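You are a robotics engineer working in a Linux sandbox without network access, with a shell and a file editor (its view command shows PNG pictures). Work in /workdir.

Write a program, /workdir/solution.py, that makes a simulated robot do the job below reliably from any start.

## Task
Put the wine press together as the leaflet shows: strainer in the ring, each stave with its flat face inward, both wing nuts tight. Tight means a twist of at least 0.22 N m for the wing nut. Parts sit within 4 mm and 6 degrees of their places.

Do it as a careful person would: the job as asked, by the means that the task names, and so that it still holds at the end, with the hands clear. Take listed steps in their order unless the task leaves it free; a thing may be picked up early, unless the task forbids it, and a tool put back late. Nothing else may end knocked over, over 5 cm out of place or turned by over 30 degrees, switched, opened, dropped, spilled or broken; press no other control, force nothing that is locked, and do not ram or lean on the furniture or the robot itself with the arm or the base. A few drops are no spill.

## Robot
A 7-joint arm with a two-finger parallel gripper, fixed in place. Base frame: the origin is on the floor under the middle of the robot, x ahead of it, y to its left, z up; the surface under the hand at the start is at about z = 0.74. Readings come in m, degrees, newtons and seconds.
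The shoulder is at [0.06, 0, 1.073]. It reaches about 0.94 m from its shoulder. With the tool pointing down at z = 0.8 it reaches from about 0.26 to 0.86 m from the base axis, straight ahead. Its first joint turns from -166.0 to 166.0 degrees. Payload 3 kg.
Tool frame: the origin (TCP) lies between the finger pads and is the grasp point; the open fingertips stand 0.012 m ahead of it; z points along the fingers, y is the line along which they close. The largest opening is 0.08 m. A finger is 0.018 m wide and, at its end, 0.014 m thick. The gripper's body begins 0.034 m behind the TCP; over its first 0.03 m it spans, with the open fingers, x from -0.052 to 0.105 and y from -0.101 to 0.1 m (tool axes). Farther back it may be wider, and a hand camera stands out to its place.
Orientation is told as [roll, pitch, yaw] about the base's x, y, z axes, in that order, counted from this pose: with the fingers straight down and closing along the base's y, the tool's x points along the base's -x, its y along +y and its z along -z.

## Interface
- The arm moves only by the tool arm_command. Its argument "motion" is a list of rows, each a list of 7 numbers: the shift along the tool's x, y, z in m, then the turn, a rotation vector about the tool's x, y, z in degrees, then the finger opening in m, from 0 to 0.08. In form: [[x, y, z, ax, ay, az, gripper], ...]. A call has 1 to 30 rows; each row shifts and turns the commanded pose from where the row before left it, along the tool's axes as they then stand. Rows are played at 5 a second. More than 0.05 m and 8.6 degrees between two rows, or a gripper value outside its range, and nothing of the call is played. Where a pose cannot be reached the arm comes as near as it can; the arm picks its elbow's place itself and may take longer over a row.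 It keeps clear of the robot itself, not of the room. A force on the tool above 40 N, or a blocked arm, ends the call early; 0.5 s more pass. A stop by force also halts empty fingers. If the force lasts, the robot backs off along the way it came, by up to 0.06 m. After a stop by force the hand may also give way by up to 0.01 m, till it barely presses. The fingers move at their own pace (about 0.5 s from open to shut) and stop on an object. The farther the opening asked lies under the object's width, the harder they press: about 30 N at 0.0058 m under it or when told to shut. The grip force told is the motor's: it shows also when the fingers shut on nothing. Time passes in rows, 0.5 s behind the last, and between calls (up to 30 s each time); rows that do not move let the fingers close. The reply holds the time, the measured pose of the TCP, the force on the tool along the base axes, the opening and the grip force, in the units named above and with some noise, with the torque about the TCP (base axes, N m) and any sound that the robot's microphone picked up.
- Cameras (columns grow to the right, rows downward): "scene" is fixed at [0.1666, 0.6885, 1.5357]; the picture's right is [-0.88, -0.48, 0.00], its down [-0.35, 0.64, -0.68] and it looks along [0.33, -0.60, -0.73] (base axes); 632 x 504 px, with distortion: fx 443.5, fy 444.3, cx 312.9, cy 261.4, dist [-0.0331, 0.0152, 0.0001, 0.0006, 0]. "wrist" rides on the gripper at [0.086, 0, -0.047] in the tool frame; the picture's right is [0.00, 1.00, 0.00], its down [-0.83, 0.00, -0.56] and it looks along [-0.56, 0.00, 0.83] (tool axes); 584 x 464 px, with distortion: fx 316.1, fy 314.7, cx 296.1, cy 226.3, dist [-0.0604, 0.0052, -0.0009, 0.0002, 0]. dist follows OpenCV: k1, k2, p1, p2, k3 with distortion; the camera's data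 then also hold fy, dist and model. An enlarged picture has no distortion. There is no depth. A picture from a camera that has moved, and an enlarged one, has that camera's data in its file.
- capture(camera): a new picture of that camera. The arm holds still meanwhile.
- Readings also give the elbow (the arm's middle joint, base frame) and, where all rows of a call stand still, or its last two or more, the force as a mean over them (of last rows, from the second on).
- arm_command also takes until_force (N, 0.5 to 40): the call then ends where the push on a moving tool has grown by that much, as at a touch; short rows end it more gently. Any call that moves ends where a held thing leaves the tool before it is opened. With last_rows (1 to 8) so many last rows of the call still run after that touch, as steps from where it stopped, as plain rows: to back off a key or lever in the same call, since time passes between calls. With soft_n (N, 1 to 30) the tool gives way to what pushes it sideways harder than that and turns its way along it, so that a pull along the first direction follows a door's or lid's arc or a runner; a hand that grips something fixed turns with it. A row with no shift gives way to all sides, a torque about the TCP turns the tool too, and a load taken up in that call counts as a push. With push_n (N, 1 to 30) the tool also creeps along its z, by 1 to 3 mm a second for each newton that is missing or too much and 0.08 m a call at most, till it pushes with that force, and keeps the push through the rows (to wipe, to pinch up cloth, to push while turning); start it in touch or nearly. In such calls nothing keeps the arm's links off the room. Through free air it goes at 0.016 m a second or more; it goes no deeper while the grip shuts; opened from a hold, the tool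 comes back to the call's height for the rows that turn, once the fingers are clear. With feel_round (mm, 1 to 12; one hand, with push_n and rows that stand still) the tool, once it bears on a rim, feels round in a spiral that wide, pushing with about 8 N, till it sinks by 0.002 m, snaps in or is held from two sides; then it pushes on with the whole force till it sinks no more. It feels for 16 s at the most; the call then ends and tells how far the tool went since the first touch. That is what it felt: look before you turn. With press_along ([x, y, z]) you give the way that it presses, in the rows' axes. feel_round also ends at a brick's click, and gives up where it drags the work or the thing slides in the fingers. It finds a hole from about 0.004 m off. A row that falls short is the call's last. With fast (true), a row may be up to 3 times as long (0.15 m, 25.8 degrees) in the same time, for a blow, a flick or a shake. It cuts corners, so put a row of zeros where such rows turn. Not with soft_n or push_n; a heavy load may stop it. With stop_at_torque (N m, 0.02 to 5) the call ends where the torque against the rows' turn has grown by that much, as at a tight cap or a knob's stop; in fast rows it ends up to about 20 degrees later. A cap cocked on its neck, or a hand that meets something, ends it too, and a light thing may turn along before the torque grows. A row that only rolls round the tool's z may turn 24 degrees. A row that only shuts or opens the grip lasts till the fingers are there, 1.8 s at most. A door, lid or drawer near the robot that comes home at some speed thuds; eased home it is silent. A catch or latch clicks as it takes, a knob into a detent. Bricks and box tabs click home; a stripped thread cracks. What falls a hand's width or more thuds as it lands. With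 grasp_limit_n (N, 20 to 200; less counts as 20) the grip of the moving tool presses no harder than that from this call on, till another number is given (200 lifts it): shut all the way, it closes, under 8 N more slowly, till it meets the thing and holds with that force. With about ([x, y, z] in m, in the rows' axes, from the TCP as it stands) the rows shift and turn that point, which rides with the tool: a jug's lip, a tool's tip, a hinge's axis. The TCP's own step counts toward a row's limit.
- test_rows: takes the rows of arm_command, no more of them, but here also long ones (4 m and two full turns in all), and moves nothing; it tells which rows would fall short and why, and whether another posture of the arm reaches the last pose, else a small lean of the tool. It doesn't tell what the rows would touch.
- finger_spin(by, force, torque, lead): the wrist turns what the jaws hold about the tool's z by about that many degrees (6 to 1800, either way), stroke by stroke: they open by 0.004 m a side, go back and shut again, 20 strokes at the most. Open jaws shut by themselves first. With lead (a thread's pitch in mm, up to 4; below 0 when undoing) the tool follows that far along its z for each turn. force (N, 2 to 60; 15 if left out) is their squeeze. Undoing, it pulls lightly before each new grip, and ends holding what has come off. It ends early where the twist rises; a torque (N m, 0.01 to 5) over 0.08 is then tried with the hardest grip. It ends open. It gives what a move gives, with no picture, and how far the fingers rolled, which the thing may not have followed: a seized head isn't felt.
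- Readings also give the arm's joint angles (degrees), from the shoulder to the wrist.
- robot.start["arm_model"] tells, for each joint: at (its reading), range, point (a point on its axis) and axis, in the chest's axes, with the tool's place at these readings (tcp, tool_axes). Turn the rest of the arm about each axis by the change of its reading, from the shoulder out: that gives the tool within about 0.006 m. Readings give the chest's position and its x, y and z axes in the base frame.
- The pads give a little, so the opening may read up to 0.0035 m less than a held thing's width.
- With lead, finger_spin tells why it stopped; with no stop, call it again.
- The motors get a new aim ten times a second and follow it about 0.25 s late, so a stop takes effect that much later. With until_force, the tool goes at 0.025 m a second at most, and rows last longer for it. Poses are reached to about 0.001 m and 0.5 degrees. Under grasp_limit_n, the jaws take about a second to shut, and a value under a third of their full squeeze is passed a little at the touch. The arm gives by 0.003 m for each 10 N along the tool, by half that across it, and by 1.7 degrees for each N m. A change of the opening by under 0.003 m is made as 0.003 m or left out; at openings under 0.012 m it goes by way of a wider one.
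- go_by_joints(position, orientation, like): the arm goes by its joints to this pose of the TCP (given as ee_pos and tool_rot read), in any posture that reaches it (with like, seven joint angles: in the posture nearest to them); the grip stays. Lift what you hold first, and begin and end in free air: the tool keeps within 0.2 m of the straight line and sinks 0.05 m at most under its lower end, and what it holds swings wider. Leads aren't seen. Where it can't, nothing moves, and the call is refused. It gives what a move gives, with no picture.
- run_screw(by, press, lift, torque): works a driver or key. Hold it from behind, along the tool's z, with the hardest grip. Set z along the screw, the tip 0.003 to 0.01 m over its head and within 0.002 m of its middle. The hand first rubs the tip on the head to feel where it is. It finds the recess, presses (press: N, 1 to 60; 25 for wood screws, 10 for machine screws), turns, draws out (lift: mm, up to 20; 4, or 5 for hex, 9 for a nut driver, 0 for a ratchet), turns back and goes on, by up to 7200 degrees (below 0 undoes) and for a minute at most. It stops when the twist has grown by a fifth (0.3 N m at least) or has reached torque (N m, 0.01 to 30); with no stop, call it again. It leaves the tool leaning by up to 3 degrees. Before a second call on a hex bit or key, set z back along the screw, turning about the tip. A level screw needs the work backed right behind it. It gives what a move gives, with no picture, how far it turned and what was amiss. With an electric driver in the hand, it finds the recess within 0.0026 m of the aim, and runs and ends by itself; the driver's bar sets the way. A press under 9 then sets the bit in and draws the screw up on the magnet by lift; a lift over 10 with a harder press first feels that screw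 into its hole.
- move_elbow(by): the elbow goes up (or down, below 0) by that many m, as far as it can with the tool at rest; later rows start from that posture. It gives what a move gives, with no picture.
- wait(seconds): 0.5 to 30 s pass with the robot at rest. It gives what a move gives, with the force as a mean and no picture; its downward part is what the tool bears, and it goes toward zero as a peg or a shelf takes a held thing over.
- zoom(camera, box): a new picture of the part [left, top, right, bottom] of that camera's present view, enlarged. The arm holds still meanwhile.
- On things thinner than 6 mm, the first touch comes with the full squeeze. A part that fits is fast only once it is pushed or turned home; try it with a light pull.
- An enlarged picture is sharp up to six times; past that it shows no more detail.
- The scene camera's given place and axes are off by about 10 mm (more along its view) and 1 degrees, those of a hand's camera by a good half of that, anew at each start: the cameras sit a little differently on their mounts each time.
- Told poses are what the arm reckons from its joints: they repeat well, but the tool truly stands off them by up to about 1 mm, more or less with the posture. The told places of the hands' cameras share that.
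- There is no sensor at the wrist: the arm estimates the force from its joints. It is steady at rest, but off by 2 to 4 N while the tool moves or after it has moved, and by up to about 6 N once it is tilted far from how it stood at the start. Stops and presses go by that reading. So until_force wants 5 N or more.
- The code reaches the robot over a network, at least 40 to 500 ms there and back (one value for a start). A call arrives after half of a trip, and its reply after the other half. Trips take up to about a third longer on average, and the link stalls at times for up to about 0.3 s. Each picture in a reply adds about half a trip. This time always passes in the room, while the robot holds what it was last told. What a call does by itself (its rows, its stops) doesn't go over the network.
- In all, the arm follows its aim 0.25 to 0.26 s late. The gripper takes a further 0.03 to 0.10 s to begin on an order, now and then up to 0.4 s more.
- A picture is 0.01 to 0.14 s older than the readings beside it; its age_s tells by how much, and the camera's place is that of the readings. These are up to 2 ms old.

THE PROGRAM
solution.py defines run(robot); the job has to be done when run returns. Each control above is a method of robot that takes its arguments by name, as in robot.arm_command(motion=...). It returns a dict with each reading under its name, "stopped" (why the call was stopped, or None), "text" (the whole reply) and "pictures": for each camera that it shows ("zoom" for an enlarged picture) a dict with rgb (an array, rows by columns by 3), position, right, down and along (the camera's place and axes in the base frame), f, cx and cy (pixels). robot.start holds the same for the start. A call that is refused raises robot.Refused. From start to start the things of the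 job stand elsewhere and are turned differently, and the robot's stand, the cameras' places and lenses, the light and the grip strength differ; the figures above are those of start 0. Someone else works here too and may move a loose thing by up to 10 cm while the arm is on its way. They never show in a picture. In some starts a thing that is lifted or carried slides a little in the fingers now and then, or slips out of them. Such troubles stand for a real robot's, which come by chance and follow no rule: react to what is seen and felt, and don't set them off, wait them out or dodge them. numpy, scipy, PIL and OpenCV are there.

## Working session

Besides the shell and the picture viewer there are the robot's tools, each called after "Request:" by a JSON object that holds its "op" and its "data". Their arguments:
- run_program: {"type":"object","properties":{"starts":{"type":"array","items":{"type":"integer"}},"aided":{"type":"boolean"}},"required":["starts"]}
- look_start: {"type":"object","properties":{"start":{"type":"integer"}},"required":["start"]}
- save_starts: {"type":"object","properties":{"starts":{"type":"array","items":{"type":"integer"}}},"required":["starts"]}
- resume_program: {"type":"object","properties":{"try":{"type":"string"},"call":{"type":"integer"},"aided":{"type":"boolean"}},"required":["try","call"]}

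Start 0 reads:
time: 0.0
ee_pos: [0.3879, -0.1522, 1.1026]
tool_rot: [0.0, 0.1, 0.0]
contact_force: [0.0, 0.0, 0.0]
ft_torque: [0.0, 0.0, 0.0]
gripper_width: 0.08
finger_force: 0.0
joint angles: [-23.2, -34.8, -1.5, 147.2, -0.9, 67.7, -24.1]
elbow: [-0.0442, 0.0421, 1.3799]
chest position: [0.0001, 0.0001, 1.073]
chest axes: [[1.0, 0.0, 0.0], [0.0, 1.0, 0.0], [0.0, 0.0, 1.0]]
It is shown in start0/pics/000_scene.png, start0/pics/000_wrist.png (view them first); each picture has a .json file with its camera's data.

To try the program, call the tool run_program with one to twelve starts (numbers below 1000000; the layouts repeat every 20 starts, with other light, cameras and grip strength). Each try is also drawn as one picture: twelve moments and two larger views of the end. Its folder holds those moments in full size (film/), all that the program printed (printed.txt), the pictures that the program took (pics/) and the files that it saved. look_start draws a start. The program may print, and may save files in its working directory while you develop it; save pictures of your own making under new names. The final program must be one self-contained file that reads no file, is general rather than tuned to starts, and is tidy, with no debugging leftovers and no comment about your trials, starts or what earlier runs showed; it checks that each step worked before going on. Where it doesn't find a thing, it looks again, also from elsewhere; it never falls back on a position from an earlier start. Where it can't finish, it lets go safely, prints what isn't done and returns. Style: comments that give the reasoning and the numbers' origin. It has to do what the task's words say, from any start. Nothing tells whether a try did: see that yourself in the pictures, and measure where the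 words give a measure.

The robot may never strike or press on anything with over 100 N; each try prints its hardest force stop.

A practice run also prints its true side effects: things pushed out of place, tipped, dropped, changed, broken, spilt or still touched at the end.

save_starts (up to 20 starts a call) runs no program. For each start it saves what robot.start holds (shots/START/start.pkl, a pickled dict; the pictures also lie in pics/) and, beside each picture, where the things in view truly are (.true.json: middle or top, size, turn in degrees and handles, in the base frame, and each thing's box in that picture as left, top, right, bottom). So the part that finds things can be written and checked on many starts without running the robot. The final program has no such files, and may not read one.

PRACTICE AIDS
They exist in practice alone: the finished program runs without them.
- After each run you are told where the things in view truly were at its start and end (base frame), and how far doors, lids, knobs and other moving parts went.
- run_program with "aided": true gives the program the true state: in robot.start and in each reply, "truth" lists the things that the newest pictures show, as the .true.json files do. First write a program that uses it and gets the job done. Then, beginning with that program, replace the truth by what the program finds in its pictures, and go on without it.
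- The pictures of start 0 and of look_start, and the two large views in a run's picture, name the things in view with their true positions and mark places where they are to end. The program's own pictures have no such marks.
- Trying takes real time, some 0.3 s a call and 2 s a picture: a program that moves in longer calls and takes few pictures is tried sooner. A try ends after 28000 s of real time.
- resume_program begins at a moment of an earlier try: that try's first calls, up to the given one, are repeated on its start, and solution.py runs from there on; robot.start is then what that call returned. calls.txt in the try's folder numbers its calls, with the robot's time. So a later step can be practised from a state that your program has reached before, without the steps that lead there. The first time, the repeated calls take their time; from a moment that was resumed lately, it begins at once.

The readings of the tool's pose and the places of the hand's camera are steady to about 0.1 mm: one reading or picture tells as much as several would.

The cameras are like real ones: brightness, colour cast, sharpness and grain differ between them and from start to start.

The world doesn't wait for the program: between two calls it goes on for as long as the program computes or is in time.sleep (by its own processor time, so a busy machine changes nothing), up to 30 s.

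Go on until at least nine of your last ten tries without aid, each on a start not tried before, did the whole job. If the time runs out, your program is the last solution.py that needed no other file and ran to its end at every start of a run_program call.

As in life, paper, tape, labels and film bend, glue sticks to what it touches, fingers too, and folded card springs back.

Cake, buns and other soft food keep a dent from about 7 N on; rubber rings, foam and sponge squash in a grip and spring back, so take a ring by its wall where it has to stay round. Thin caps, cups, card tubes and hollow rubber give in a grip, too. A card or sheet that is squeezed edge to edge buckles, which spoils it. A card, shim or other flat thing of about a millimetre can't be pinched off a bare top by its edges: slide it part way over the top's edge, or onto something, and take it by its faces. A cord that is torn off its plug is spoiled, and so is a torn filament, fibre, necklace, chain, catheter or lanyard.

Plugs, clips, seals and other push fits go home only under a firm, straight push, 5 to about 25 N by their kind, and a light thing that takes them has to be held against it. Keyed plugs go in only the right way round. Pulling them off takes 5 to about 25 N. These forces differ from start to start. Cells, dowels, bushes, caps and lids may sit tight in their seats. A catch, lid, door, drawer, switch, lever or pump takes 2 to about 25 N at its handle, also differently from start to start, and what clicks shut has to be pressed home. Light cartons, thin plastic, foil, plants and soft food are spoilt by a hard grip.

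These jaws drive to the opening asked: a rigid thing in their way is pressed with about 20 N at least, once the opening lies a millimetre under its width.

```bash
cd /workdir; ls -laR . | head -50; cat start0/pics/*.json; nproc; free -g; python3 -c "import cv2, scipy, numpy; print(cv2.__version__, scipy.__version__, numpy.__version__)"; python3 --version
```

```text
.:
total 16
drwxr-xr-x  4 agent agent 4096 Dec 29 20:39 .
drwxr-xr-x 22 root  root  4096 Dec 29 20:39 ..
drwxr-xr-x  2 agent agent 4096 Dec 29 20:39 pics
drwxr-xr-x  3 agent agent 4096 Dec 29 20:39 start0

./pics:
total 8
drwxr-xr-x 2 agent agent 4096 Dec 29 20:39 .
drwxr-xr-x 4 agent agent 4096 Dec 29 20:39 ..

./start0:
total 12
drwxr-xr-x 3 agent agent 4096 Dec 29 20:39 .
drwxr-xr-x 4 agent agent 4096 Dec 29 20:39 ..
drwxr-xr-x 2 agent agent 4096 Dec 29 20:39 pics

./start0/pics:
total 904
drwxr-xr-x 2 agent agent   4096 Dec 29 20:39 .
drwxr-xr-x 3 agent agent   4096 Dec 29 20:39 ..
-rw-r--r-- 1 agent agent    277 Jan  1  1970 000_scene.json
-rw-r--r-- 1 agent agent 532194 Jan  1  1970 000_scene.png
-rw-r--r-- 1 agent agent    273 Jan  1  1970 000_wrist.json
-rw-r--r-- 1 agent agent 375198 Jan  1  1970 000_wrist.png
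{"position": [0.1666, 0.6885, 1.5357], "right": [-0.8759, -0.4825, 0.0], "down": [-0.3527, 0.6403, -0.6823], "along": [0.3292, -0.5976, -0.7311], "f": 443.5, "cx": 312.9, "cy": 261.4, "fy": 444.3, "dist": [-0.0331, 0.0152, 0.0001, 0.0006, 0], "model": "radial", "age_s": 0.095}{"position": [0.3031, -0.1514, 1.1506], "right": [-0.0006, 1.0, 0.0014], "down": [0.8278, -0.0002, 0.561], "along": [0.561, 0.0014, -0.8278], "f": 316.1, "cx": 296.1, "cy": 226.3, "fy": 314.7, "dist": [-0.0604, 0.0052, -0.0009, 0.0002, 0], "model": "radial", "age_s": 0.04}2
               total        used        free      shared  buff/cache   available
Mem:               3           0           3           0           0           3
Swap:              0           0           0
4.12.0 1.16.1 2.3.5
Python 3.13.15
```

View /workdir/start0/pics/000_scene.png

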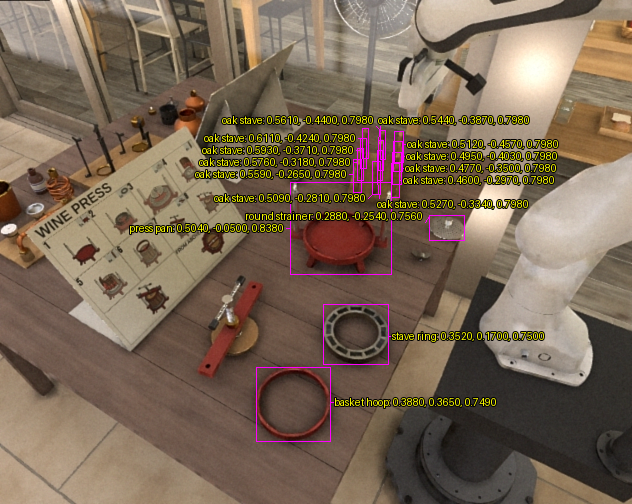

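View /workdir/start0/pics/000_wrist.png

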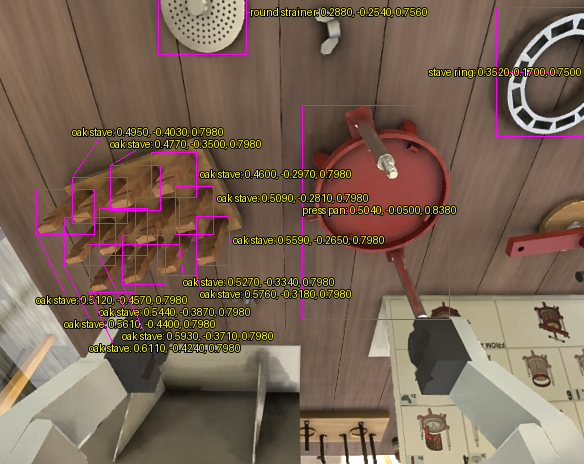

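Request:
{"op": "save_starts", "data": {"starts": [0,1,2,3,4,5,6,7,8,9,10,11,12,13,14,15,16,17,18,19]}}

```text
shots/0: start.pkl, pics/000_scene.true.json, pics/000_wrist.true.json
shots/1: start.pkl, pics/000_scene.true.json, pics/000_wrist.true.json
shots/2: start.pkl, pics/000_scene.true.json, pics/000_wrist.true.json
shots/3: start.pkl, pics/000_scene.true.json, pics/000_wrist.true.json
shots/4: start.pkl, pics/000_scene.true.json, pics/000_wrist.true.json
shots/5: start.pkl, pics/000_scene.true.json, pics/000_wrist.true.json
shots/6: start.pkl, pics/000_scene.true.json, pics/000_wrist.true.json
shots/7: start.pkl, pics/000_scene.true.json, pics/000_wrist.true.json
shots/8: start.pkl, pics/000_scene.true.json, pics/000_wrist.true.json
shots/9: start.pkl, pics/000_scene.true.json, pics/000_wrist.true.json
shots/10: start.pkl, pics/000_scene.true.json, pics/000_wrist.true.json
shots/11: start.pkl, pics/000_scene.true.json, pics/000_wrist.true.json
shots/12: start.pkl, pics/000_scene.true.json, pics/000_wrist.true.json
shots/13: start.pkl, pics/000_scene.true.json, pics/000_wrist.true.json
shots/14: start.pkl, pics/000_scene.true.json, pics/000_wrist.true.json
shots/15: start.pkl, pics/000_scene.true.json, pics/000_wrist.true.json
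shots/16: start.pkl, pics/000_scene.true.json, pics/000_wrist.true.json
shots/17: start.pkl, pics/000_scene.true.json, pics/000_wrist.true.json
shots/18: start.pkl, pics/000_scene.true.json, pics/000_wrist.true.json
shots/19: start.pkl, pics/000_scene.true.json, pics/000_wrist.true.json
```

```bash
cd /workdir; ls -R shots/0; cat shots/0/pics/000_scene.true.json; echo; python3 -c "
import pickle
s=pickle.load(open('shots/0/start.pkl','rb'))
for k,v in s.items():
    if k!='pictures': print(k,':',v)
for c,p in s['pictures'].items():
    print(c,{k:(v if k!='rgb' else v.shape) for k,v in p.items()})
"
```

```text
shots/0:
pics
start.pkl

shots/0/pics:
000_scene.json
000_scene.png
000_scene.true.json
000_wrist.json
000_wrist.png
000_wrist.true.json
{"time_s": 0.0, "things": [{"name": "press pan", "centre": [0.504, -0.05, 0.838], "size": [0.236, 0.198, 0.196], "yaw": 21.0, "tilt": 0, "foot_top_z": [0.74, 0.936], "box": [290, 182, 391, 274]}, {"name": "stave ring", "centre": [0.352, 0.17, 0.75], "size": [0.136, 0.136, 0.02], "yaw": -94.0, "tilt": 0, "foot_top_z": [0.74, 0.76], "box": [323, 304, 388, 364]}, {"name": "round strainer", "centre": [0.288, -0.254, 0.756], "size": [0.093, 0.093, 0.032], "yaw": 176.0, "tilt": 0, "foot_top_z": [0.74, 0.772], "box": [429, 215, 464, 240]}, {"name": "oak stave", "centre": [0.46, -0.297, 0.798], "size": [0.013, 0.024, 0.105], "yaw": -162.0, "tilt": 0, "foot_top_z": [0.746, 0.851], "box": [391, 163, 399, 197]}, {"name": "oak stave", "centre": [0.477, -0.35, 0.798], "size": [0.013, 0.024, 0.105], "yaw": -162.0, "tilt": 0, "foot_top_z": [0.746, 0.851], "box": [392, 152, 401, 184]}, {"name": "oak stave", "centre": [0.495, -0.403, 0.798], "size": [0.013, 0.024, 0.105], "yaw": -162.0, "tilt": 0, "foot_top_z": [0.746, 0.851], "box": [393, 141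, 402, 171]}, {"name": "oak stave", "centre": [0.512, -0.457, 0.798], "size": [0.013, 0.024, 0.105], "yaw": -162.0, "tilt": 0, "foot_top_z": [0.746, 0.851], "box": [394, 131, 403, 162]}, {"name": "oak stave", "centre": [0.509, -0.281, 0.798], "size": [0.013, 0.024, 0.105], "yaw": -162.0, "tilt": 0, "foot_top_z": [0.746, 0.851], "box": [372, 161, 380, 194]}, {"name": "oak stave", "centre": [0.527, -0.334, 0.798], "size": [0.013, 0.024, 0.105], "yaw": -162.0, "tilt": 0, "foot_top_z": [0.746, 0.851], "box": [377, 150, 382, 180]}, {"name": "oak stave", "centre": [0.544, -0.387, 0.798], "size": [0.013, 0.024, 0.105], "yaw": -162.0, "tilt": 0, "foot_top_z": [0.746, 0.851], "box": [378, 140, 383, 170]}, {"name": "oak stave", "centre": [0.561, -0.44, 0.798], "size": [0.013, 0.024, 0.105], "yaw": -162.0, "tilt": 0, "foot_top_z": [0.746, 0.851], "box": [380, 130, 385, 159]}, {"name": "oak stave", "centre": [0.559, -0.265, 0.798], "size": [0.013, 0.024, 0.105], "yaw": -162.0, "tilt": 0, "foot_top_z": [0.746, 0.851], "box": [353, 159, 361, 192]}, {"name": "oak stave", "centre": [0.576, -0.318, 0.798], "size": [0.013, 0.024, 0.105], "yaw": -162.0, "tilt": 0, "foot_top_z": [0.746, 0.851], "box": [357, 148, 363, 180]}, {"name": "oak stave", "centre": [0.593, -0.371, 0.798], "size": [0.013, 0.024, 0.105], "yaw": -162.0, "tilt": 0, "foot_top_z": [0.746, 0.851], "box": [360, 138, 366, 168]}, {"name": "oak stave", "centre": [0.611, -0.424, 0.798], "size": [0.013, 0.024, 0.105], "yaw": -162.0, "tilt": 0, "foot_top_z": [0.746, 0.851], "box": [362, 128, 368, 158]}, {"name": "basket hoop", "centre": [0.388, 0.365, 0.749], "size": [0.137, 0.137, 0.018], "yaw": -66.0, "tilt": 0, "foot_top_z": [0.74, 0.758], "box": [256, 367, 330, 441]}]}
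stopped : None
text : time: 0.0
ee_pos: [0.3879, -0.1522, 1.1026]
tool_rot: [0.0, 0.1, 0.0]
contact_force: [0.0, 0.0, 0.0]
ft_torque: [0.0, 0.0, 0.0]
gripper_width: 0.08
finger_force: 0.0
joint angles: [-23.2, -34.8, -1.5, 147.2, -0.9, 67.7, -24.1]
elbow: [-0.0442, 0.0421, 1.3799]
chest position: [0.0001, 0.0001, 1.073]
chest axes: [[1.0, 0.0, 0.0], [0.0, 1.0, 0.0], [0.0, 0.0, 1.0]]
time : 0.0
ee_pos : [0.3879, -0.1522, 1.1026]
tool_rot : [0.0, 0.1, 0.0]
contact_force : [0.0, 0.0, 0.0]
ft_torque : [0.0, 0.0, 0.0]
gripper_width : 0.08
finger_force : 0.0
joint angles : [-23.2, -34.8, -1.5, 147.2, -0.9, 67.7, -24.1]
elbow : [-0.0442, 0.0421, 1.3799]
chest position : [0.0001, 0.0001, 1.073]
chest axes : [[1.0, 0.0, 0.0], [0.0, 1.0, 0.0], [0.0, 0.0, 1.0]]
arm_model : {'at': [-23.21, -34.82, -1.49, 147.18, -0.93, 67.68, -24.09], 'range': [[-164.0, 164.0], [-99.0, 99.0], [-164.0, 164.0], [6.0, 174.0], [-164.0, 164.0], [-33.0, 179.0], [-209.0, 119.0]], 'point': [[0.06, 0.0, 0.0], [0.06, 0.0, 0.0], [-0.1058, 0.0711, 0.2594], [-0.0444, 0.0425, 0.3065], [0.3079, -0.1165, 0.2367], [0.3079, -0.1165, 0.2367], [0.3881, -0.1523, 0.1296]], 'axis': [[0.0, 0.0, 1.0], [0.3941, 0.9191, 0.0], [-0.5247, 0.225, 0.821], [0.4136, 0.9104, 0.0148], [0.8443, -0.3773, -0.3806], [0.4079, 0.913, -0.0003], [-0.001, 0.0002, -1.0]], 'slides': [False, False, False, False, False, False, False], 'tcp': [0.388, -0.1523, 0.0296], 'tool_axes': [[-1.0, -0.0002, 0.001], [-0.0002, 1.0, 0.0002], [-0.001, 0.0002, -1.0]]}
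scene {'position': array([0.1666, 0.6885, 1.5357]), 'right': array([-0.8759, -0.4825,  0.    ]), 'down': array([-0.3527,  0.6403, -0.6823]), 'along': array([ 0.3292, -0.5976, -0.7311]), 'f': 443.5, 'cx': 312.9, 'cy': 261.4, 'fy': 444.3, 'dist': array([-0.0331,  0.0152,  0.0001,  0.0006,  0.    ]), 'model': 'radial', 'age_s': 0.095, 'rgb': (504, 632, 3)}
wrist {'position': array([ 0.3031, -0.1514,  1.1506]), 'right': array([-6.0e-04,  1.0e+00,  1.4e-03]), 'down': array([ 8.278e-01, -2.000e-04,  5.610e-01]), 'along': array([ 0.561 ,  0.0014, -0.8278]), 'f': 316.1, 'cx': 296.1, 'cy': 226.3, 'fy': 314.7, 'dist': array([-0.0604,  0.0052, -0.0009,  0.0002,  0.    ]), 'model': 'radial', 'age_s': 0.04, 'rgb': (464, 584, 3)}
```

```bash
cd /workdir; mkdir -p v; python3 -c "
import pickle, cv2, numpy as np, json
for cam in ['scene','wrist']:
  for g in range(4):
    ims=[]
    for i in range(g*6,min(20,g*6+6)):
        s=pickle.load(open(f'shots/{i}/start.pkl','rb'))
        im=cv2.resize(s['pictures'][cam]['rgb'][:,:,::-1],(632,504))
        cv2.putText(im,str(i),(5,25),0,1,(0,255,255),2)
        ims.append(im)
    while len(ims)<6: ims.append(ims[0]*0)
    cv2.imwrite(f'v/{cam}{g}.jpg',np.vstack([np.hstack(ims[:3]),np.hstack(ims[3:])]))
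for i in range(20):
    s=pickle.load(open(f'shots/{i}/start.pkl','rb'))
    t=json.load(open(f'shots/{i}/pics/000_scene.true.json'))['things']
    print(i,s['ee_pos'],s['tool_rot'],s['chest position'],s['pictures']['scene']['position'],s['pictures']['scene']['rgb'].shape,s['pictures']['wrist']['rgb'].shape,s['pictures']['wrist']['f'])
    st=[x for x in t if x['name']=='oak stave']
    print('   ',len(st),np.mean([x['centre'] for x in st],0).round(3),set(x['yaw'] for x in st),st[0]['size'])
    for x in t:
        if x['name']!='oak stave': print('   ',x['name'],x['centre'],x['size'],x['yaw'])
"
```

```text
0 [0.3879, -0.1522, 1.1026] [0.0, 0.1, 0.0] [0.0001, 0.0001, 1.073] [0.1666 0.6885 1.5357] (504, 632, 3) (464, 584, 3) 316.1
    12 [ 0.535 -0.361  0.798] {-162.0} [0.013, 0.024, 0.105]
    press pan [0.504, -0.05, 0.838] [0.236, 0.198, 0.196] 21.0
    stave ring [0.352, 0.17, 0.75] [0.136, 0.136, 0.02] -94.0
    round strainer [0.288, -0.254, 0.756] [0.093, 0.093, 0.032] 176.0
    basket hoop [0.388, 0.365, 0.749] [0.137, 0.137, 0.018] -66.0
1 [0.1905, 0.3781, 1.1014] [0.0, 0.0, 0.0] [0.0003, 0.0001, 1.0729] [ 0.4082 -0.1871  1.678 ] (504, 632, 3) (464, 584, 3) 316.1
    12 [0.658 0.247 0.798] {-128.0} [0.013, 0.024, 0.105]
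    press pan [0.362, 0.441, 0.838] [0.236, 0.198, 0.196] -58.0
    stave ring [0.134, 0.536, 0.75] [0.136, 0.136, 0.02] 140.0
    round strainer [0.42, 0.196, 0.756] [0.093, 0.093, 0.032] -21.0
    basket hoop [-0.02, 0.651, 0.749] [0.137, 0.137, 0.018] -52.0
2 [0.479, 0.0781, 1.1194] [0.0, 0.0, -0.1] [0.0001, -0.0001, 1.073] [-0.4109  0.3975  1.5453] (504, 632, 3) (464, 584, 3) 316.1
    12 [0.679 0.192 0.798] {-141.0} [0.013, 0.024, 0.105]
    press pan [0.381, 0.29, 0.838] [0.236, 0.198, 0.196] -22.0
    stave ring [0.163, 0.43, 0.75] [0.136, 0.136, 0.02] -129.0
    round strainer [0.583, 0.417, 0.756] [0.093, 0.093, 0.032] -65.0
    basket hoop [0.039, 0.591, 0.749] [0.137, 0.137, 0.018] 22.0
3 [0.3962, 0.0467, 1.1116] [0.1, -0.1, 0.1] [0.0002, -0.0, 1.0731] [-0.4668  0.7782  1.4221] (504, 632, 3) (464, 584, 3) 316.1
    12 [0.641 0.242 0.798] {-124.0} [0.013, 0.024, 0.105]
    press pan [0.348, 0.367, 0.838] [0.236, 0.198, 0.196] -41.0
    stave ring [0.142, 0.472, 0.75] [0.136, 0.136, 0.02] 125.0
    round strainer [0.503, 0.492, 0.756] [0.093, 0.093, 0.032] -24.0
    basket hoop [-0.017, 0.652, 0.749] [0.137, 0.137, 0.018] 17.0
4 [0.3254, 0.4517, 1.0439] [0.0, -0.1, 0.2] [0.0002, -0.0, 1.0732] [-0.4858  0.4962  1.559 ] (504, 632, 3) (464, 584, 3) 316.1
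    12 [0.629 0.161 0.798] {-169.0} [0.013, 0.024, 0.105]
    press pan [0.31, 0.283, 0.838] [0.236, 0.198, 0.196] 12.0
    stave ring [0.133, 0.442, 0.75] [0.136, 0.136, 0.02] 139.0
    round strainer [0.419, 0.097, 0.756] [0.093, 0.093, 0.032] 44.0
    basket hoop [-0.068, 0.577, 0.749] [0.137, 0.137, 0.018] 69.0
5 [0.3862, -0.2791, 1.1208] [0.0, 0.1, 0.0] [-0.0001, 0.0, 1.073] [0.2864 0.6268 1.7188] (504, 632, 3) (464, 584, 3) 316.1
    12 [ 0.615 -0.311  0.798] {176.0} [0.013, 0.024, 0.105]
    press pan [0.492, -0.046, 0.838] [0.236, 0.198, 0.196] -6.0
    stave ring [0.435, 0.163, 0.75] [0.136, 0.136, 0.02] -92.0
    round strainer [0.449, -0.321, 0.756] [0.093, 0.093, 0.032] 180.0
    basket hoop [0.436, 0.434, 0.749] [0.137, 0.137, 0.018] 36.0
6 [0.4367, 0.2108, 1.0305] [0.0, 0.0, 0.1] [-0.0002, -0.0001, 1.0732] [-0.5473  0.8473  1.7746] (504, 632, 3) (464, 584, 3) 316.1
    12 [0.726 0.279 0.798] {-154.0} [0.013, 0.024, 0.105]
    press pan [0.451, 0.355, 0.838] [0.236, 0.198, 0.196] -136.0
    stave ring [0.235, 0.505, 0.75] [0.136, 0.136, 0.02] 112.0
    round strainer [0.848, 0.114, 0.756] [0.093, 0.093, 0.032] -29.0
    basket hoop [0.06, 0.615, 0.749] [0.137, 0.137, 0.018] -24.0
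7 [0.2881, 0.3904, 1.1132] [0.0, 0.0, 0.0] [0.0, 0.0, 1.0732] [-0.2726  0.8426  1.6841] (504, 632, 3) (464, 584, 3) 316.1
    12 [0.606 0.287 0.798] {-134.0} [0.013, 0.024, 0.105]
    press pan [0.365, 0.415, 0.838] [0.236, 0.198, 0.196] -55.0
    stave ring [0.138, 0.5, 0.75] [0.136, 0.136, 0.02] -43.0
    round strainer [0.509, 0.088, 0.756] [0.093, 0.093, 0.032] -38.0
    basket hoop [-0.071, 0.674, 0.749] [0.137, 0.137, 0.018] -40.0
8 [0.349, 0.4375, 1.0376] [0.0, 0.0, 0.0] [-0.0, -0.0, 1.0732] [-0.6354  0.5483  1.9388] (504, 632, 3) (464, 584, 3) 316.1
    12 [0.638 0.281 0.798] {-121.0} [0.013, 0.024, 0.105]
    press pan [0.374, 0.428, 0.838] [0.236, 0.198, 0.196] 21.0
    stave ring [0.144, 0.559, 0.75] [0.136, 0.136, 0.02] 50.0
    round strainer [0.473, 0.169, 0.756] [0.093, 0.093, 0.032] 178.0
    basket hoop [-0.038, 0.701, 0.749] [0.137, 0.137, 0.018] -11.0
9 [0.4265, -0.0862, 1.034] [0.0, 0.0, 0.0] [0.0, 0.0001, 1.073] [0.5779 0.983  1.5594] (504, 632, 3) (464, 584, 3) 316.1
    12 [ 0.655 -0.176  0.798] {-143.0} [0.013, 0.024, 0.105]
    press pan [0.565, 0.097, 0.838] [0.236, 0.198, 0.196] -93.0
    stave ring [0.45, 0.336, 0.75] [0.136, 0.136, 0.02] -114.0
    round strainer [0.355, -0.248, 0.756] [0.093, 0.093, 0.032] -134.0
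    basket hoop [0.418, 0.58, 0.749] [0.137, 0.137, 0.018] 59.0
10 [-0.0479, -0.4337, 1.0861] [0.1, 0.0, 0.1] [-0.0, -0.0, 1.0731] [0.3638 0.4173 1.6039] (504, 632, 3) (464, 584, 3) 316.1
    12 [ 0.22  -0.668  0.798] {140.0} [0.013, 0.024, 0.105]
    press pan [0.352, -0.36, 0.838] [0.236, 0.198, 0.196] -47.0
    stave ring [0.456, -0.129, 0.75] [0.136, 0.136, 0.02] -119.0
    round strainer [0.182, -0.461, 0.756] [0.093, 0.093, 0.032] 51.0
    basket hoop [0.602, 0.033, 0.749] [0.137, 0.137, 0.018] -109.0
11 [0.3724, -0.0238, 1.1245] [0.0, 0.0, 0.0] [0.0, 0.0001, 1.0731] [ 0.5194 -0.0791  1.7327] (504, 632, 3) (464, 584, 3) 316.1
    12 [0.622 0.263 0.798] {-119.0} [0.013, 0.024, 0.105]
    press pan [0.335, 0.39, 0.838] [0.236, 0.198, 0.196] 132.0
    stave ring [0.084, 0.487, 0.75] [0.136, 0.136, 0.02] -53.0
    round strainer [0.472, 0.5, 0.756] [0.093, 0.093, 0.032] -40.0
    basket hoop [-0.059, 0.661, 0.749] [0.137, 0.137, 0.018] -144.0
12 [0.4329, -0.2194, 1.0375] [0.1, -0.1, -0.1] [-0.0001, -0.0001, 1.0732] [0.1684 0.767  1.4886] (504, 632, 3) (464, 584, 3) 316.1
    12 [ 0.648 -0.321  0.798] {-161.0} [0.013, 0.024, 0.105]
    press pan [0.51, -0.054, 0.838] [0.236, 0.198, 0.196] 0.0
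    stave ring [0.39, 0.172, 0.75] [0.136, 0.136, 0.02] -78.0
    round strainer [0.414, -0.261, 0.756] [0.093, 0.093, 0.032] 86.0
    basket hoop [0.447, 0.426, 0.749] [0.137, 0.137, 0.018] 150.0
13 [0.4182, 0.2779, 1.0653] [0.0, 0.0, 0.1] [-0.0001, -0.0002, 1.0729] [-0.4854  0.6577  1.5992] (504, 632, 3) (464, 584, 3) 316.1
    12 [0.566 0.273 0.798] {-131.0} [0.013, 0.024, 0.105]
    press pan [0.304, 0.428, 0.838] [0.236, 0.198, 0.196] -47.0
    stave ring [0.046, 0.54, 0.75] [0.136, 0.136, 0.02] -34.0
    round strainer [0.389, 0.219, 0.756] [0.093, 0.093, 0.032] -50.0
    basket hoop [-0.119, 0.686, 0.749] [0.137, 0.137, 0.018] -162.0
14 [0.4754, -0.0511, 1.1175] [0.0, 0.0, 0.0] [0.0, -0.0001, 1.0729] [-0.5637  0.9426  1.774 ] (504, 632, 3) (464, 584, 3) 316.1
    12 [0.72  0.287 0.798] {-140.0} [0.013, 0.024, 0.105]
    press pan [0.437, 0.409, 0.838] [0.236, 0.198, 0.196] -57.0
    stave ring [0.155, 0.496, 0.75] [0.136, 0.136, 0.02] -56.0
    round strainer [0.599, 0.143, 0.756] [0.093, 0.093, 0.032] 165.0
    basket hoop [0.015, 0.635, 0.749] [0.137, 0.137, 0.018] 95.0
15 [0.3205, 0.4436, 1.0533] [0.0, 0.0, 0.0] [0.0001, -0.0, 1.073] [ 0.4744 -0.3478  1.6077] (504, 632, 3) (464, 584, 3) 316.1
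    12 [0.708 0.234 0.798] {-135.0} [0.013, 0.024, 0.105]
    press pan [0.592, 0.445, 0.838] [0.236, 0.198, 0.196] 46.0
    stave ring [0.421, 0.298, 0.75] [0.136, 0.136, 0.02] 39.0
    round strainer [0.533, 0.175, 0.756] [0.093, 0.093, 0.032] -175.0
    basket hoop [0.086, 0.627, 0.749] [0.137, 0.137, 0.018] -25.0
16 [0.5004, 0.0351, 1.0308] [0.0, 0.0, 0.0] [-0.0, 0.0001, 1.0729] [-0.3765  0.8505  1.4154] (504, 632, 3) (464, 584, 3) 316.1
    12 [0.65  0.264 0.798] {-137.0} [0.013, 0.024, 0.105]
    press pan [0.4, 0.445, 0.838] [0.236, 0.198, 0.196] -133.0
    stave ring [0.16, 0.532, 0.75] [0.136, 0.136, 0.02] 48.0
    round strainer [0.446, 0.192, 0.756] [0.093, 0.093, 0.032] -81.0
    basket hoop [0.028, 0.651, 0.749] [0.137, 0.137, 0.018] 123.0
17 [0.2189, 0.4078, 1.1216] [0.0, 0.0, 0.1] [0.0, 0.0001, 1.0731] [-0.7967  0.4162  1.6774] (504, 632, 3) (464, 584, 3) 316.1
    12 [0.661 0.241 0.798] {-114.0} [0.013, 0.024, 0.105]
    press pan [0.395, 0.423, 0.838] [0.236, 0.198, 0.196] -54.0
    stave ring [0.129, 0.472, 0.75] [0.136, 0.136, 0.02] 51.0
    round strainer [0.463, 0.17, 0.756] [0.093, 0.093, 0.032] -8.0
    basket hoop [-0.016, 0.628, 0.749] [0.137, 0.137, 0.018] 20.0
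18 [-0.0, 0.3915, 1.0894] [0.0, 0.0, 0.1] [0.0001, -0.0, 1.073] [ 0.4784 -0.1082  1.6887] (504, 632, 3) (464, 584, 3) 316.1
    12 [0.551 0.261 0.798] {-133.0} [0.013, 0.024, 0.105]
    press pan [0.373, 0.427, 0.838] [0.236, 0.198, 0.196] -130.0
    stave ring [0.224, 0.568, 0.75] [0.136, 0.136, 0.02] -46.0
    round strainer [0.491, 0.603, 0.756] [0.093, 0.093, 0.032] 21.0
    basket hoop [0.044, 0.66, 0.749] [0.137, 0.137, 0.018] -13.0
19 [0.3941, 0.2084, 1.016] [0.0, 0.0, 0.0] [0.0002, -0.0, 1.073] [-0.4851  0.8069  1.9433] (504, 632, 3) (464, 584, 3) 316.1
    12 [0.69  0.431 0.798] {-142.0} [0.013, 0.024, 0.105]
    press pan [0.37, 0.475, 0.838] [0.236, 0.198, 0.196] -41.0
    stave ring [0.141, 0.571, 0.75] [0.136, 0.136, 0.02] -53.0
    round strainer [0.546, 0.576, 0.756] [0.093, 0.093, 0.032] -177.0
    basket hoop [-0.003, 0.72, 0.749] [0.137, 0.137, 0.018] -62.0
```

View /workdir/v/scene0.jpg

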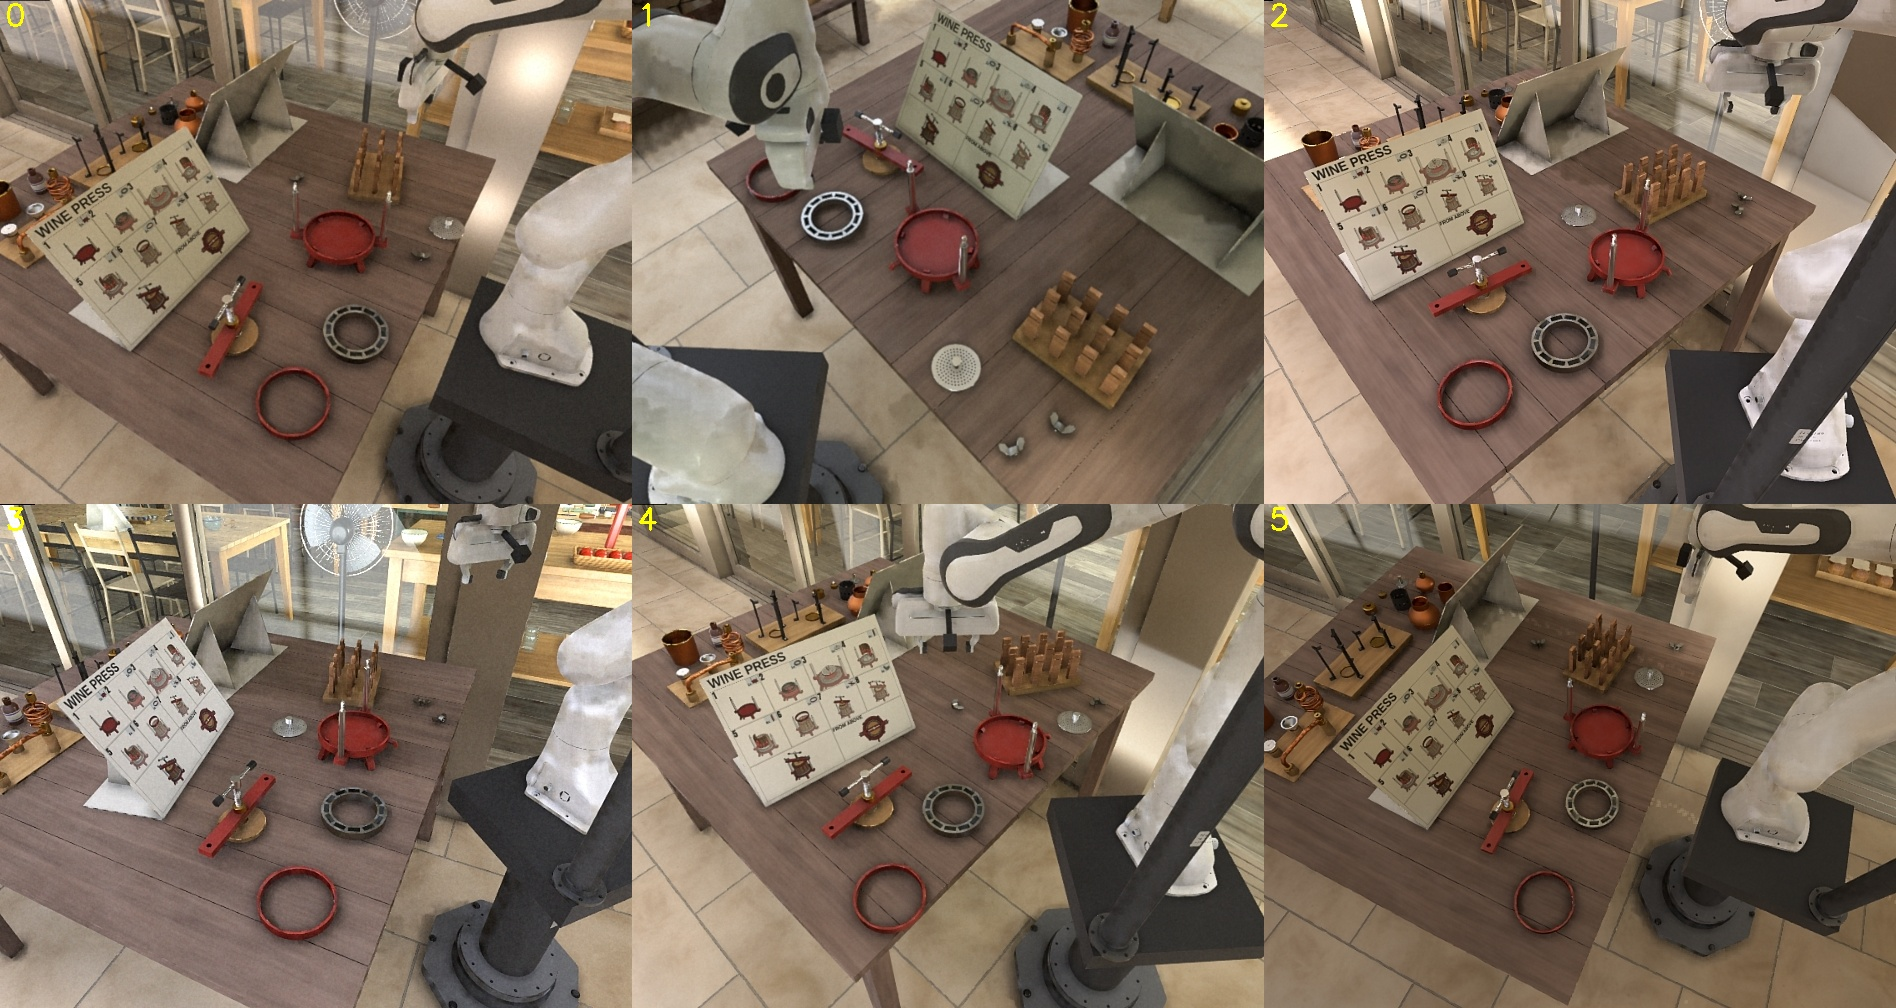

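View /workdir/v/scene1.jpg

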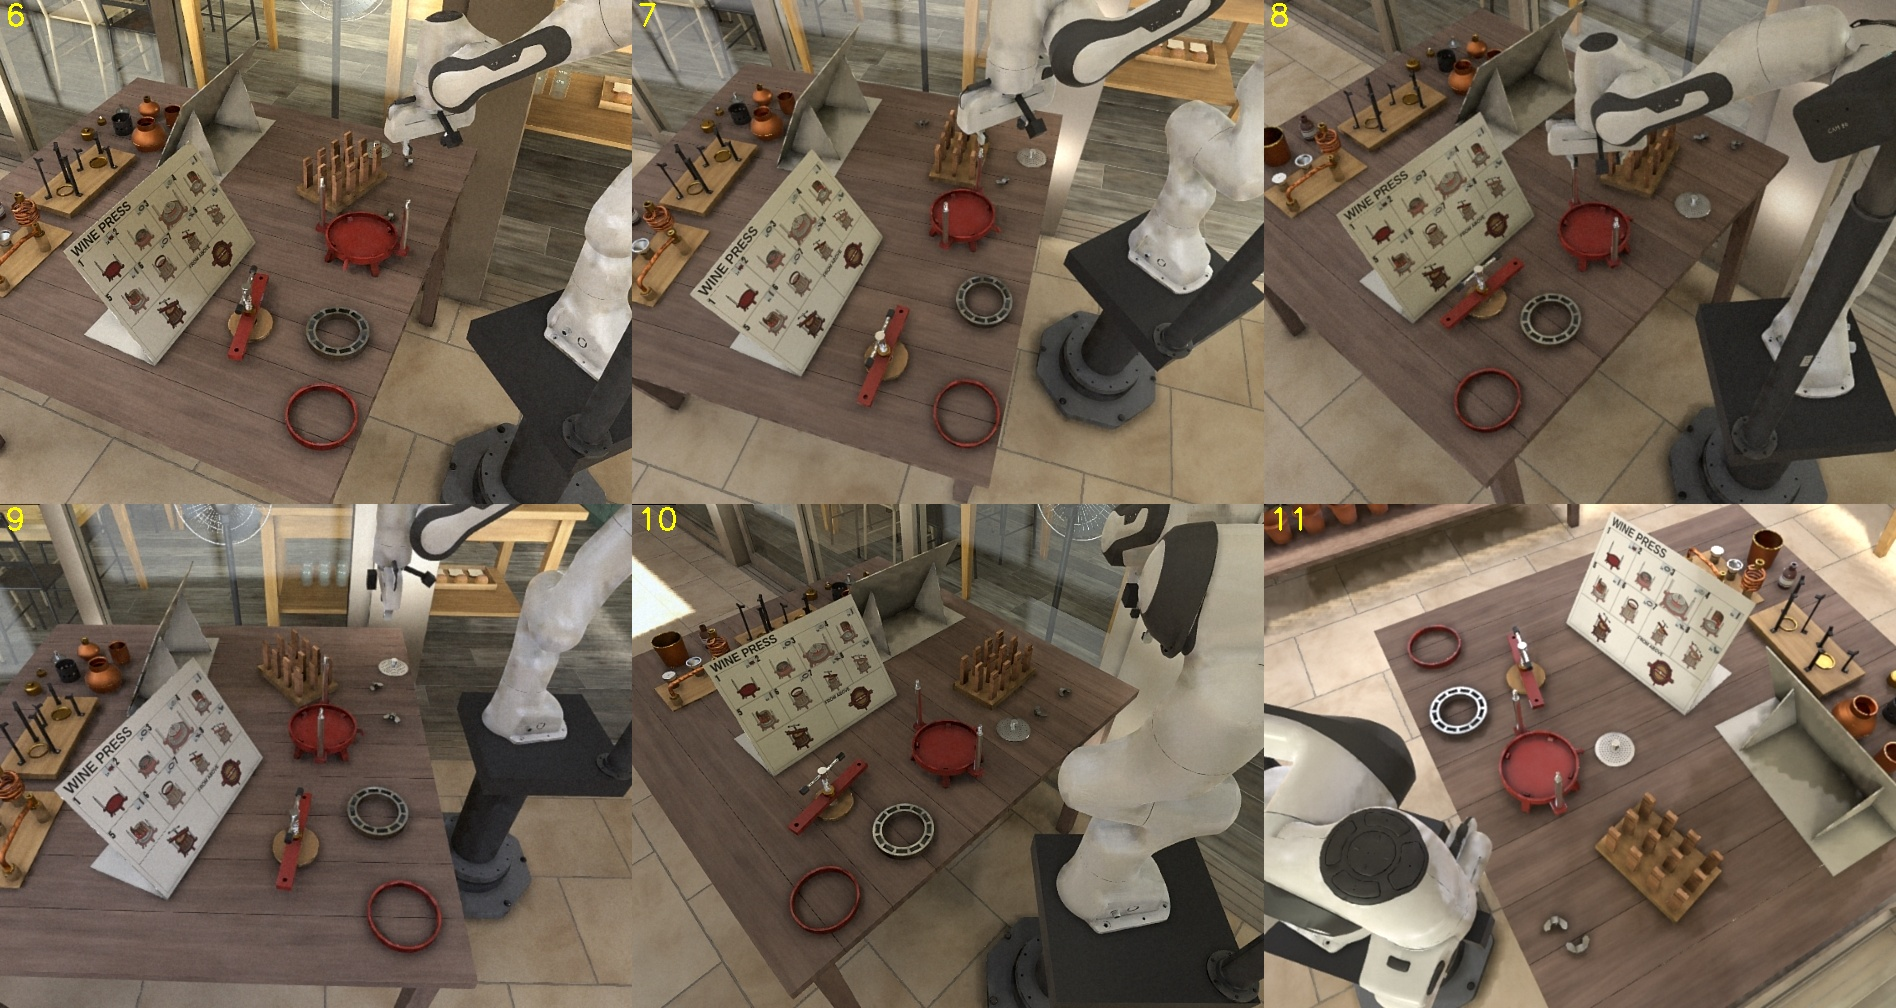

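View /workdir/v/scene2.jpg

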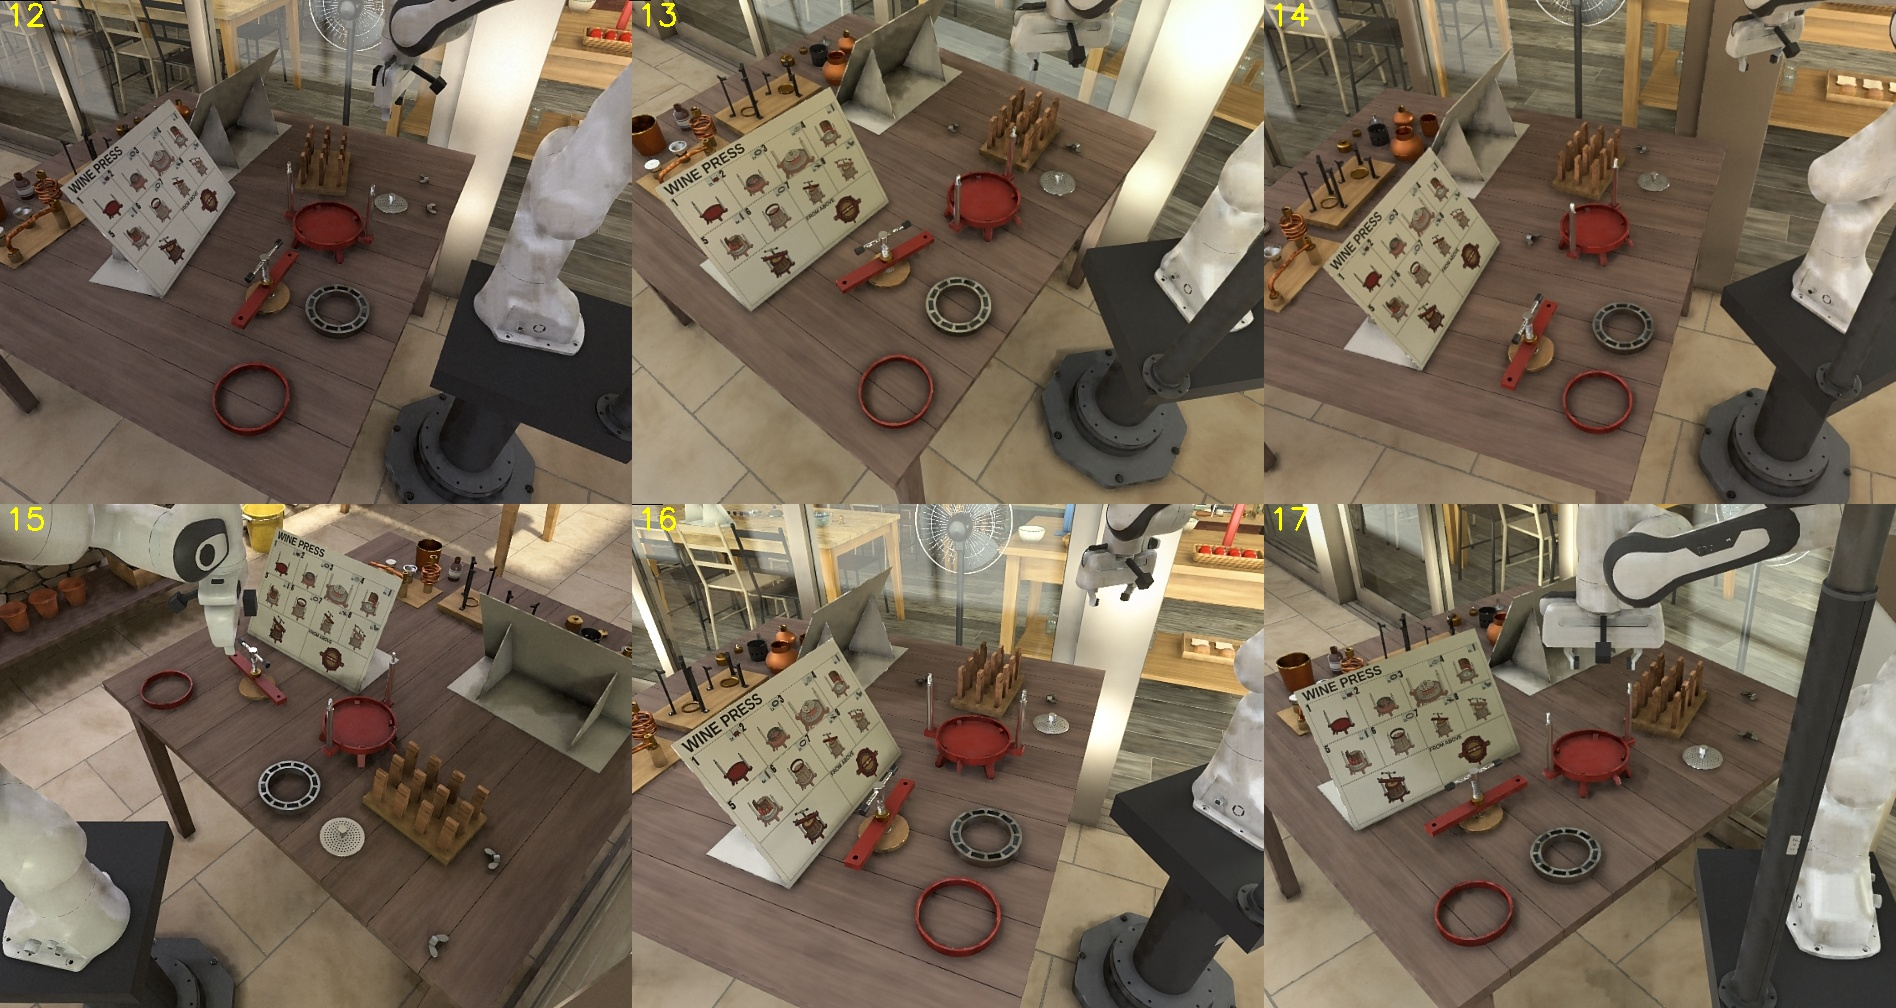

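```bash
cd /workdir; cat > solution.py <<'E'
import cv2, numpy as np
def run(robot):
    boxes={'leaf':[300,5,500,215],'l1':[315,20,415,100],'l2':[385,55,485,135],'l3':[305,70,405,150],'l4':[370,115,470,195],
    'pan':[220,175,340,315],'ring':[145,170,245,250],'hoop':[125,105,215,180],'beam':[210,110,310,210],'str':[315,215,385,275],'rack':[325,280,465,420],'nuts':[265,395,345,460]}
    for k,b in boxes.items():
        r=robot.zoom(camera='scene',box=b)
        p=r['pictures']['zoom']
        print(k,r['time'],p['rgb'].shape,{a:v for a,v in p.items() if a!='rgb'})
        cv2.imwrite(f'z_{k}.png',p['rgb'][:,:,::-1])
    print(r['text'])
    print([a for a in dir(robot) if not a.startswith('_')])
E
```

```text
(no output)
```

Request:
{"op": "run_program", "data": {"starts": [11], "aided": true}}

```text
start 11: the program crashed; ended at 0 s after 1 calls; force stops 0; side effects: none; picture: runs/002_start11/film.png
truly, at the start (base frame, m): press pan middle [0.335, 0.39, 0.838], turned 132.0 degrees; stave ring middle [0.084, 0.487, 0.75], turned -53.0 degrees; round strainer middle [0.472, 0.5, 0.756], turned -40.0 degrees; oak stave middle [0.523, 0.258, 0.798], turned -119.0 degrees; oak stave middle [0.572, 0.231, 0.798], turned -119.0 degrees; oak stave middle [0.621, 0.204, 0.798], turned -119.0 degrees; oak stave middle [0.67, 0.177, 0.798], turned -119.0 degrees; oak stave middle [0.548, 0.303, 0.798], turned -119.0 degrees; oak stave middle [0.597, 0.276, 0.798], turned -119.0 degrees; oak stave middle [0.646, 0.249, 0.798], turned -119.0 degrees; oak stave middle [0.695, 0.223, 0.798], turned -119.0 degrees; oak stave middle [0.573, 0.349, 0.798], turned -119.0 degrees; oak stave middle [0.622, 0.322, 0.798], turned -119.0 degrees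; oak stave middle [0.671, 0.295, 0.798], turned -119.0 degrees; oak stave middle [0.72, 0.268, 0.798], turned -119.0 degrees; basket hoop middle [-0.059, 0.661, 0.749], turned -144.0 degrees
truly, at the end (base frame, m): press pan middle [0.335, 0.39, 0.838], turned 132.0 degrees; stave ring middle [0.084, 0.487, 0.75], turned -53.0 degrees; round strainer middle [0.472, 0.5, 0.756], turned -40.0 degrees; oak stave middle [0.523, 0.258, 0.798], turned -119.0 degrees; oak stave middle [0.572, 0.231, 0.798], turned -119.0 degrees; oak stave middle [0.621, 0.204, 0.798], turned -119.0 degrees; oak stave middle [0.67, 0.177, 0.798], turned -119.0 degrees; oak stave middle [0.548, 0.303, 0.798], turned -119.0 degrees; oak stave middle [0.597, 0.276, 0.798], turned -119.0 degrees; oak stave middle [0.646, 0.249, 0.798], turned -119.0 degrees; oak stave middle [0.695, 0.223, 0.798], turned -119.0 degrees; oak stave middle [0.573, 0.349, 0.798], turned -119.0 degrees; oak stave middle [0.622, 0.322, 0.798], turned -119.0 degrees; oak stave middle [0.671, 0.295, 0.798], turned -119.0 degrees; oak stave middle [0.72, 0.268, 0.798], turned -119.0 degrees; basket hoop middle [-0.059, 0.661, 0.749], turned -144.0 degrees
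Traceback (most recent call last):
  File "solution.py", line 8, in run
    print(k,r['time'],p['rgb'].shape,{a:v for a,v in p.items() if a!='rgb'})
            ~^^^^^^^^
KeyError: 'time'
```

```bash
cd /workdir; sed -i "s/print(k,r\['time'\],/print(k,list(r),/" solution.py; sed -i "s/,{a:v for a,v in p.items() if a!='rgb'})/,{a:v for a,v in p.items() if a!='rgb'} if k=='leaf' else '')/" solution.py; ls runs/002_start11 runs/002_start11/*
```

```text
runs/002_start11/calls.txt
runs/002_start11/film.png
runs/002_start11/printed.txt
runs/002_start11/solution.py

runs/002_start11:
calls.txt
film
film.png
pics
printed.txt
solution.py

runs/002_start11/film:
00_0s.png
01_0s.png
02_0s.png
03_0s.png
04_0s.png
05_0s.png
06_0s.png
07_0s.png
08_0s.png
09_0s.png
10_0s.png
11_0s.png

runs/002_start11/pics:
000_scene.json
000_scene.png
000_wrist.json
000_wrist.png
001_zoom.json
001_zoom.png
```

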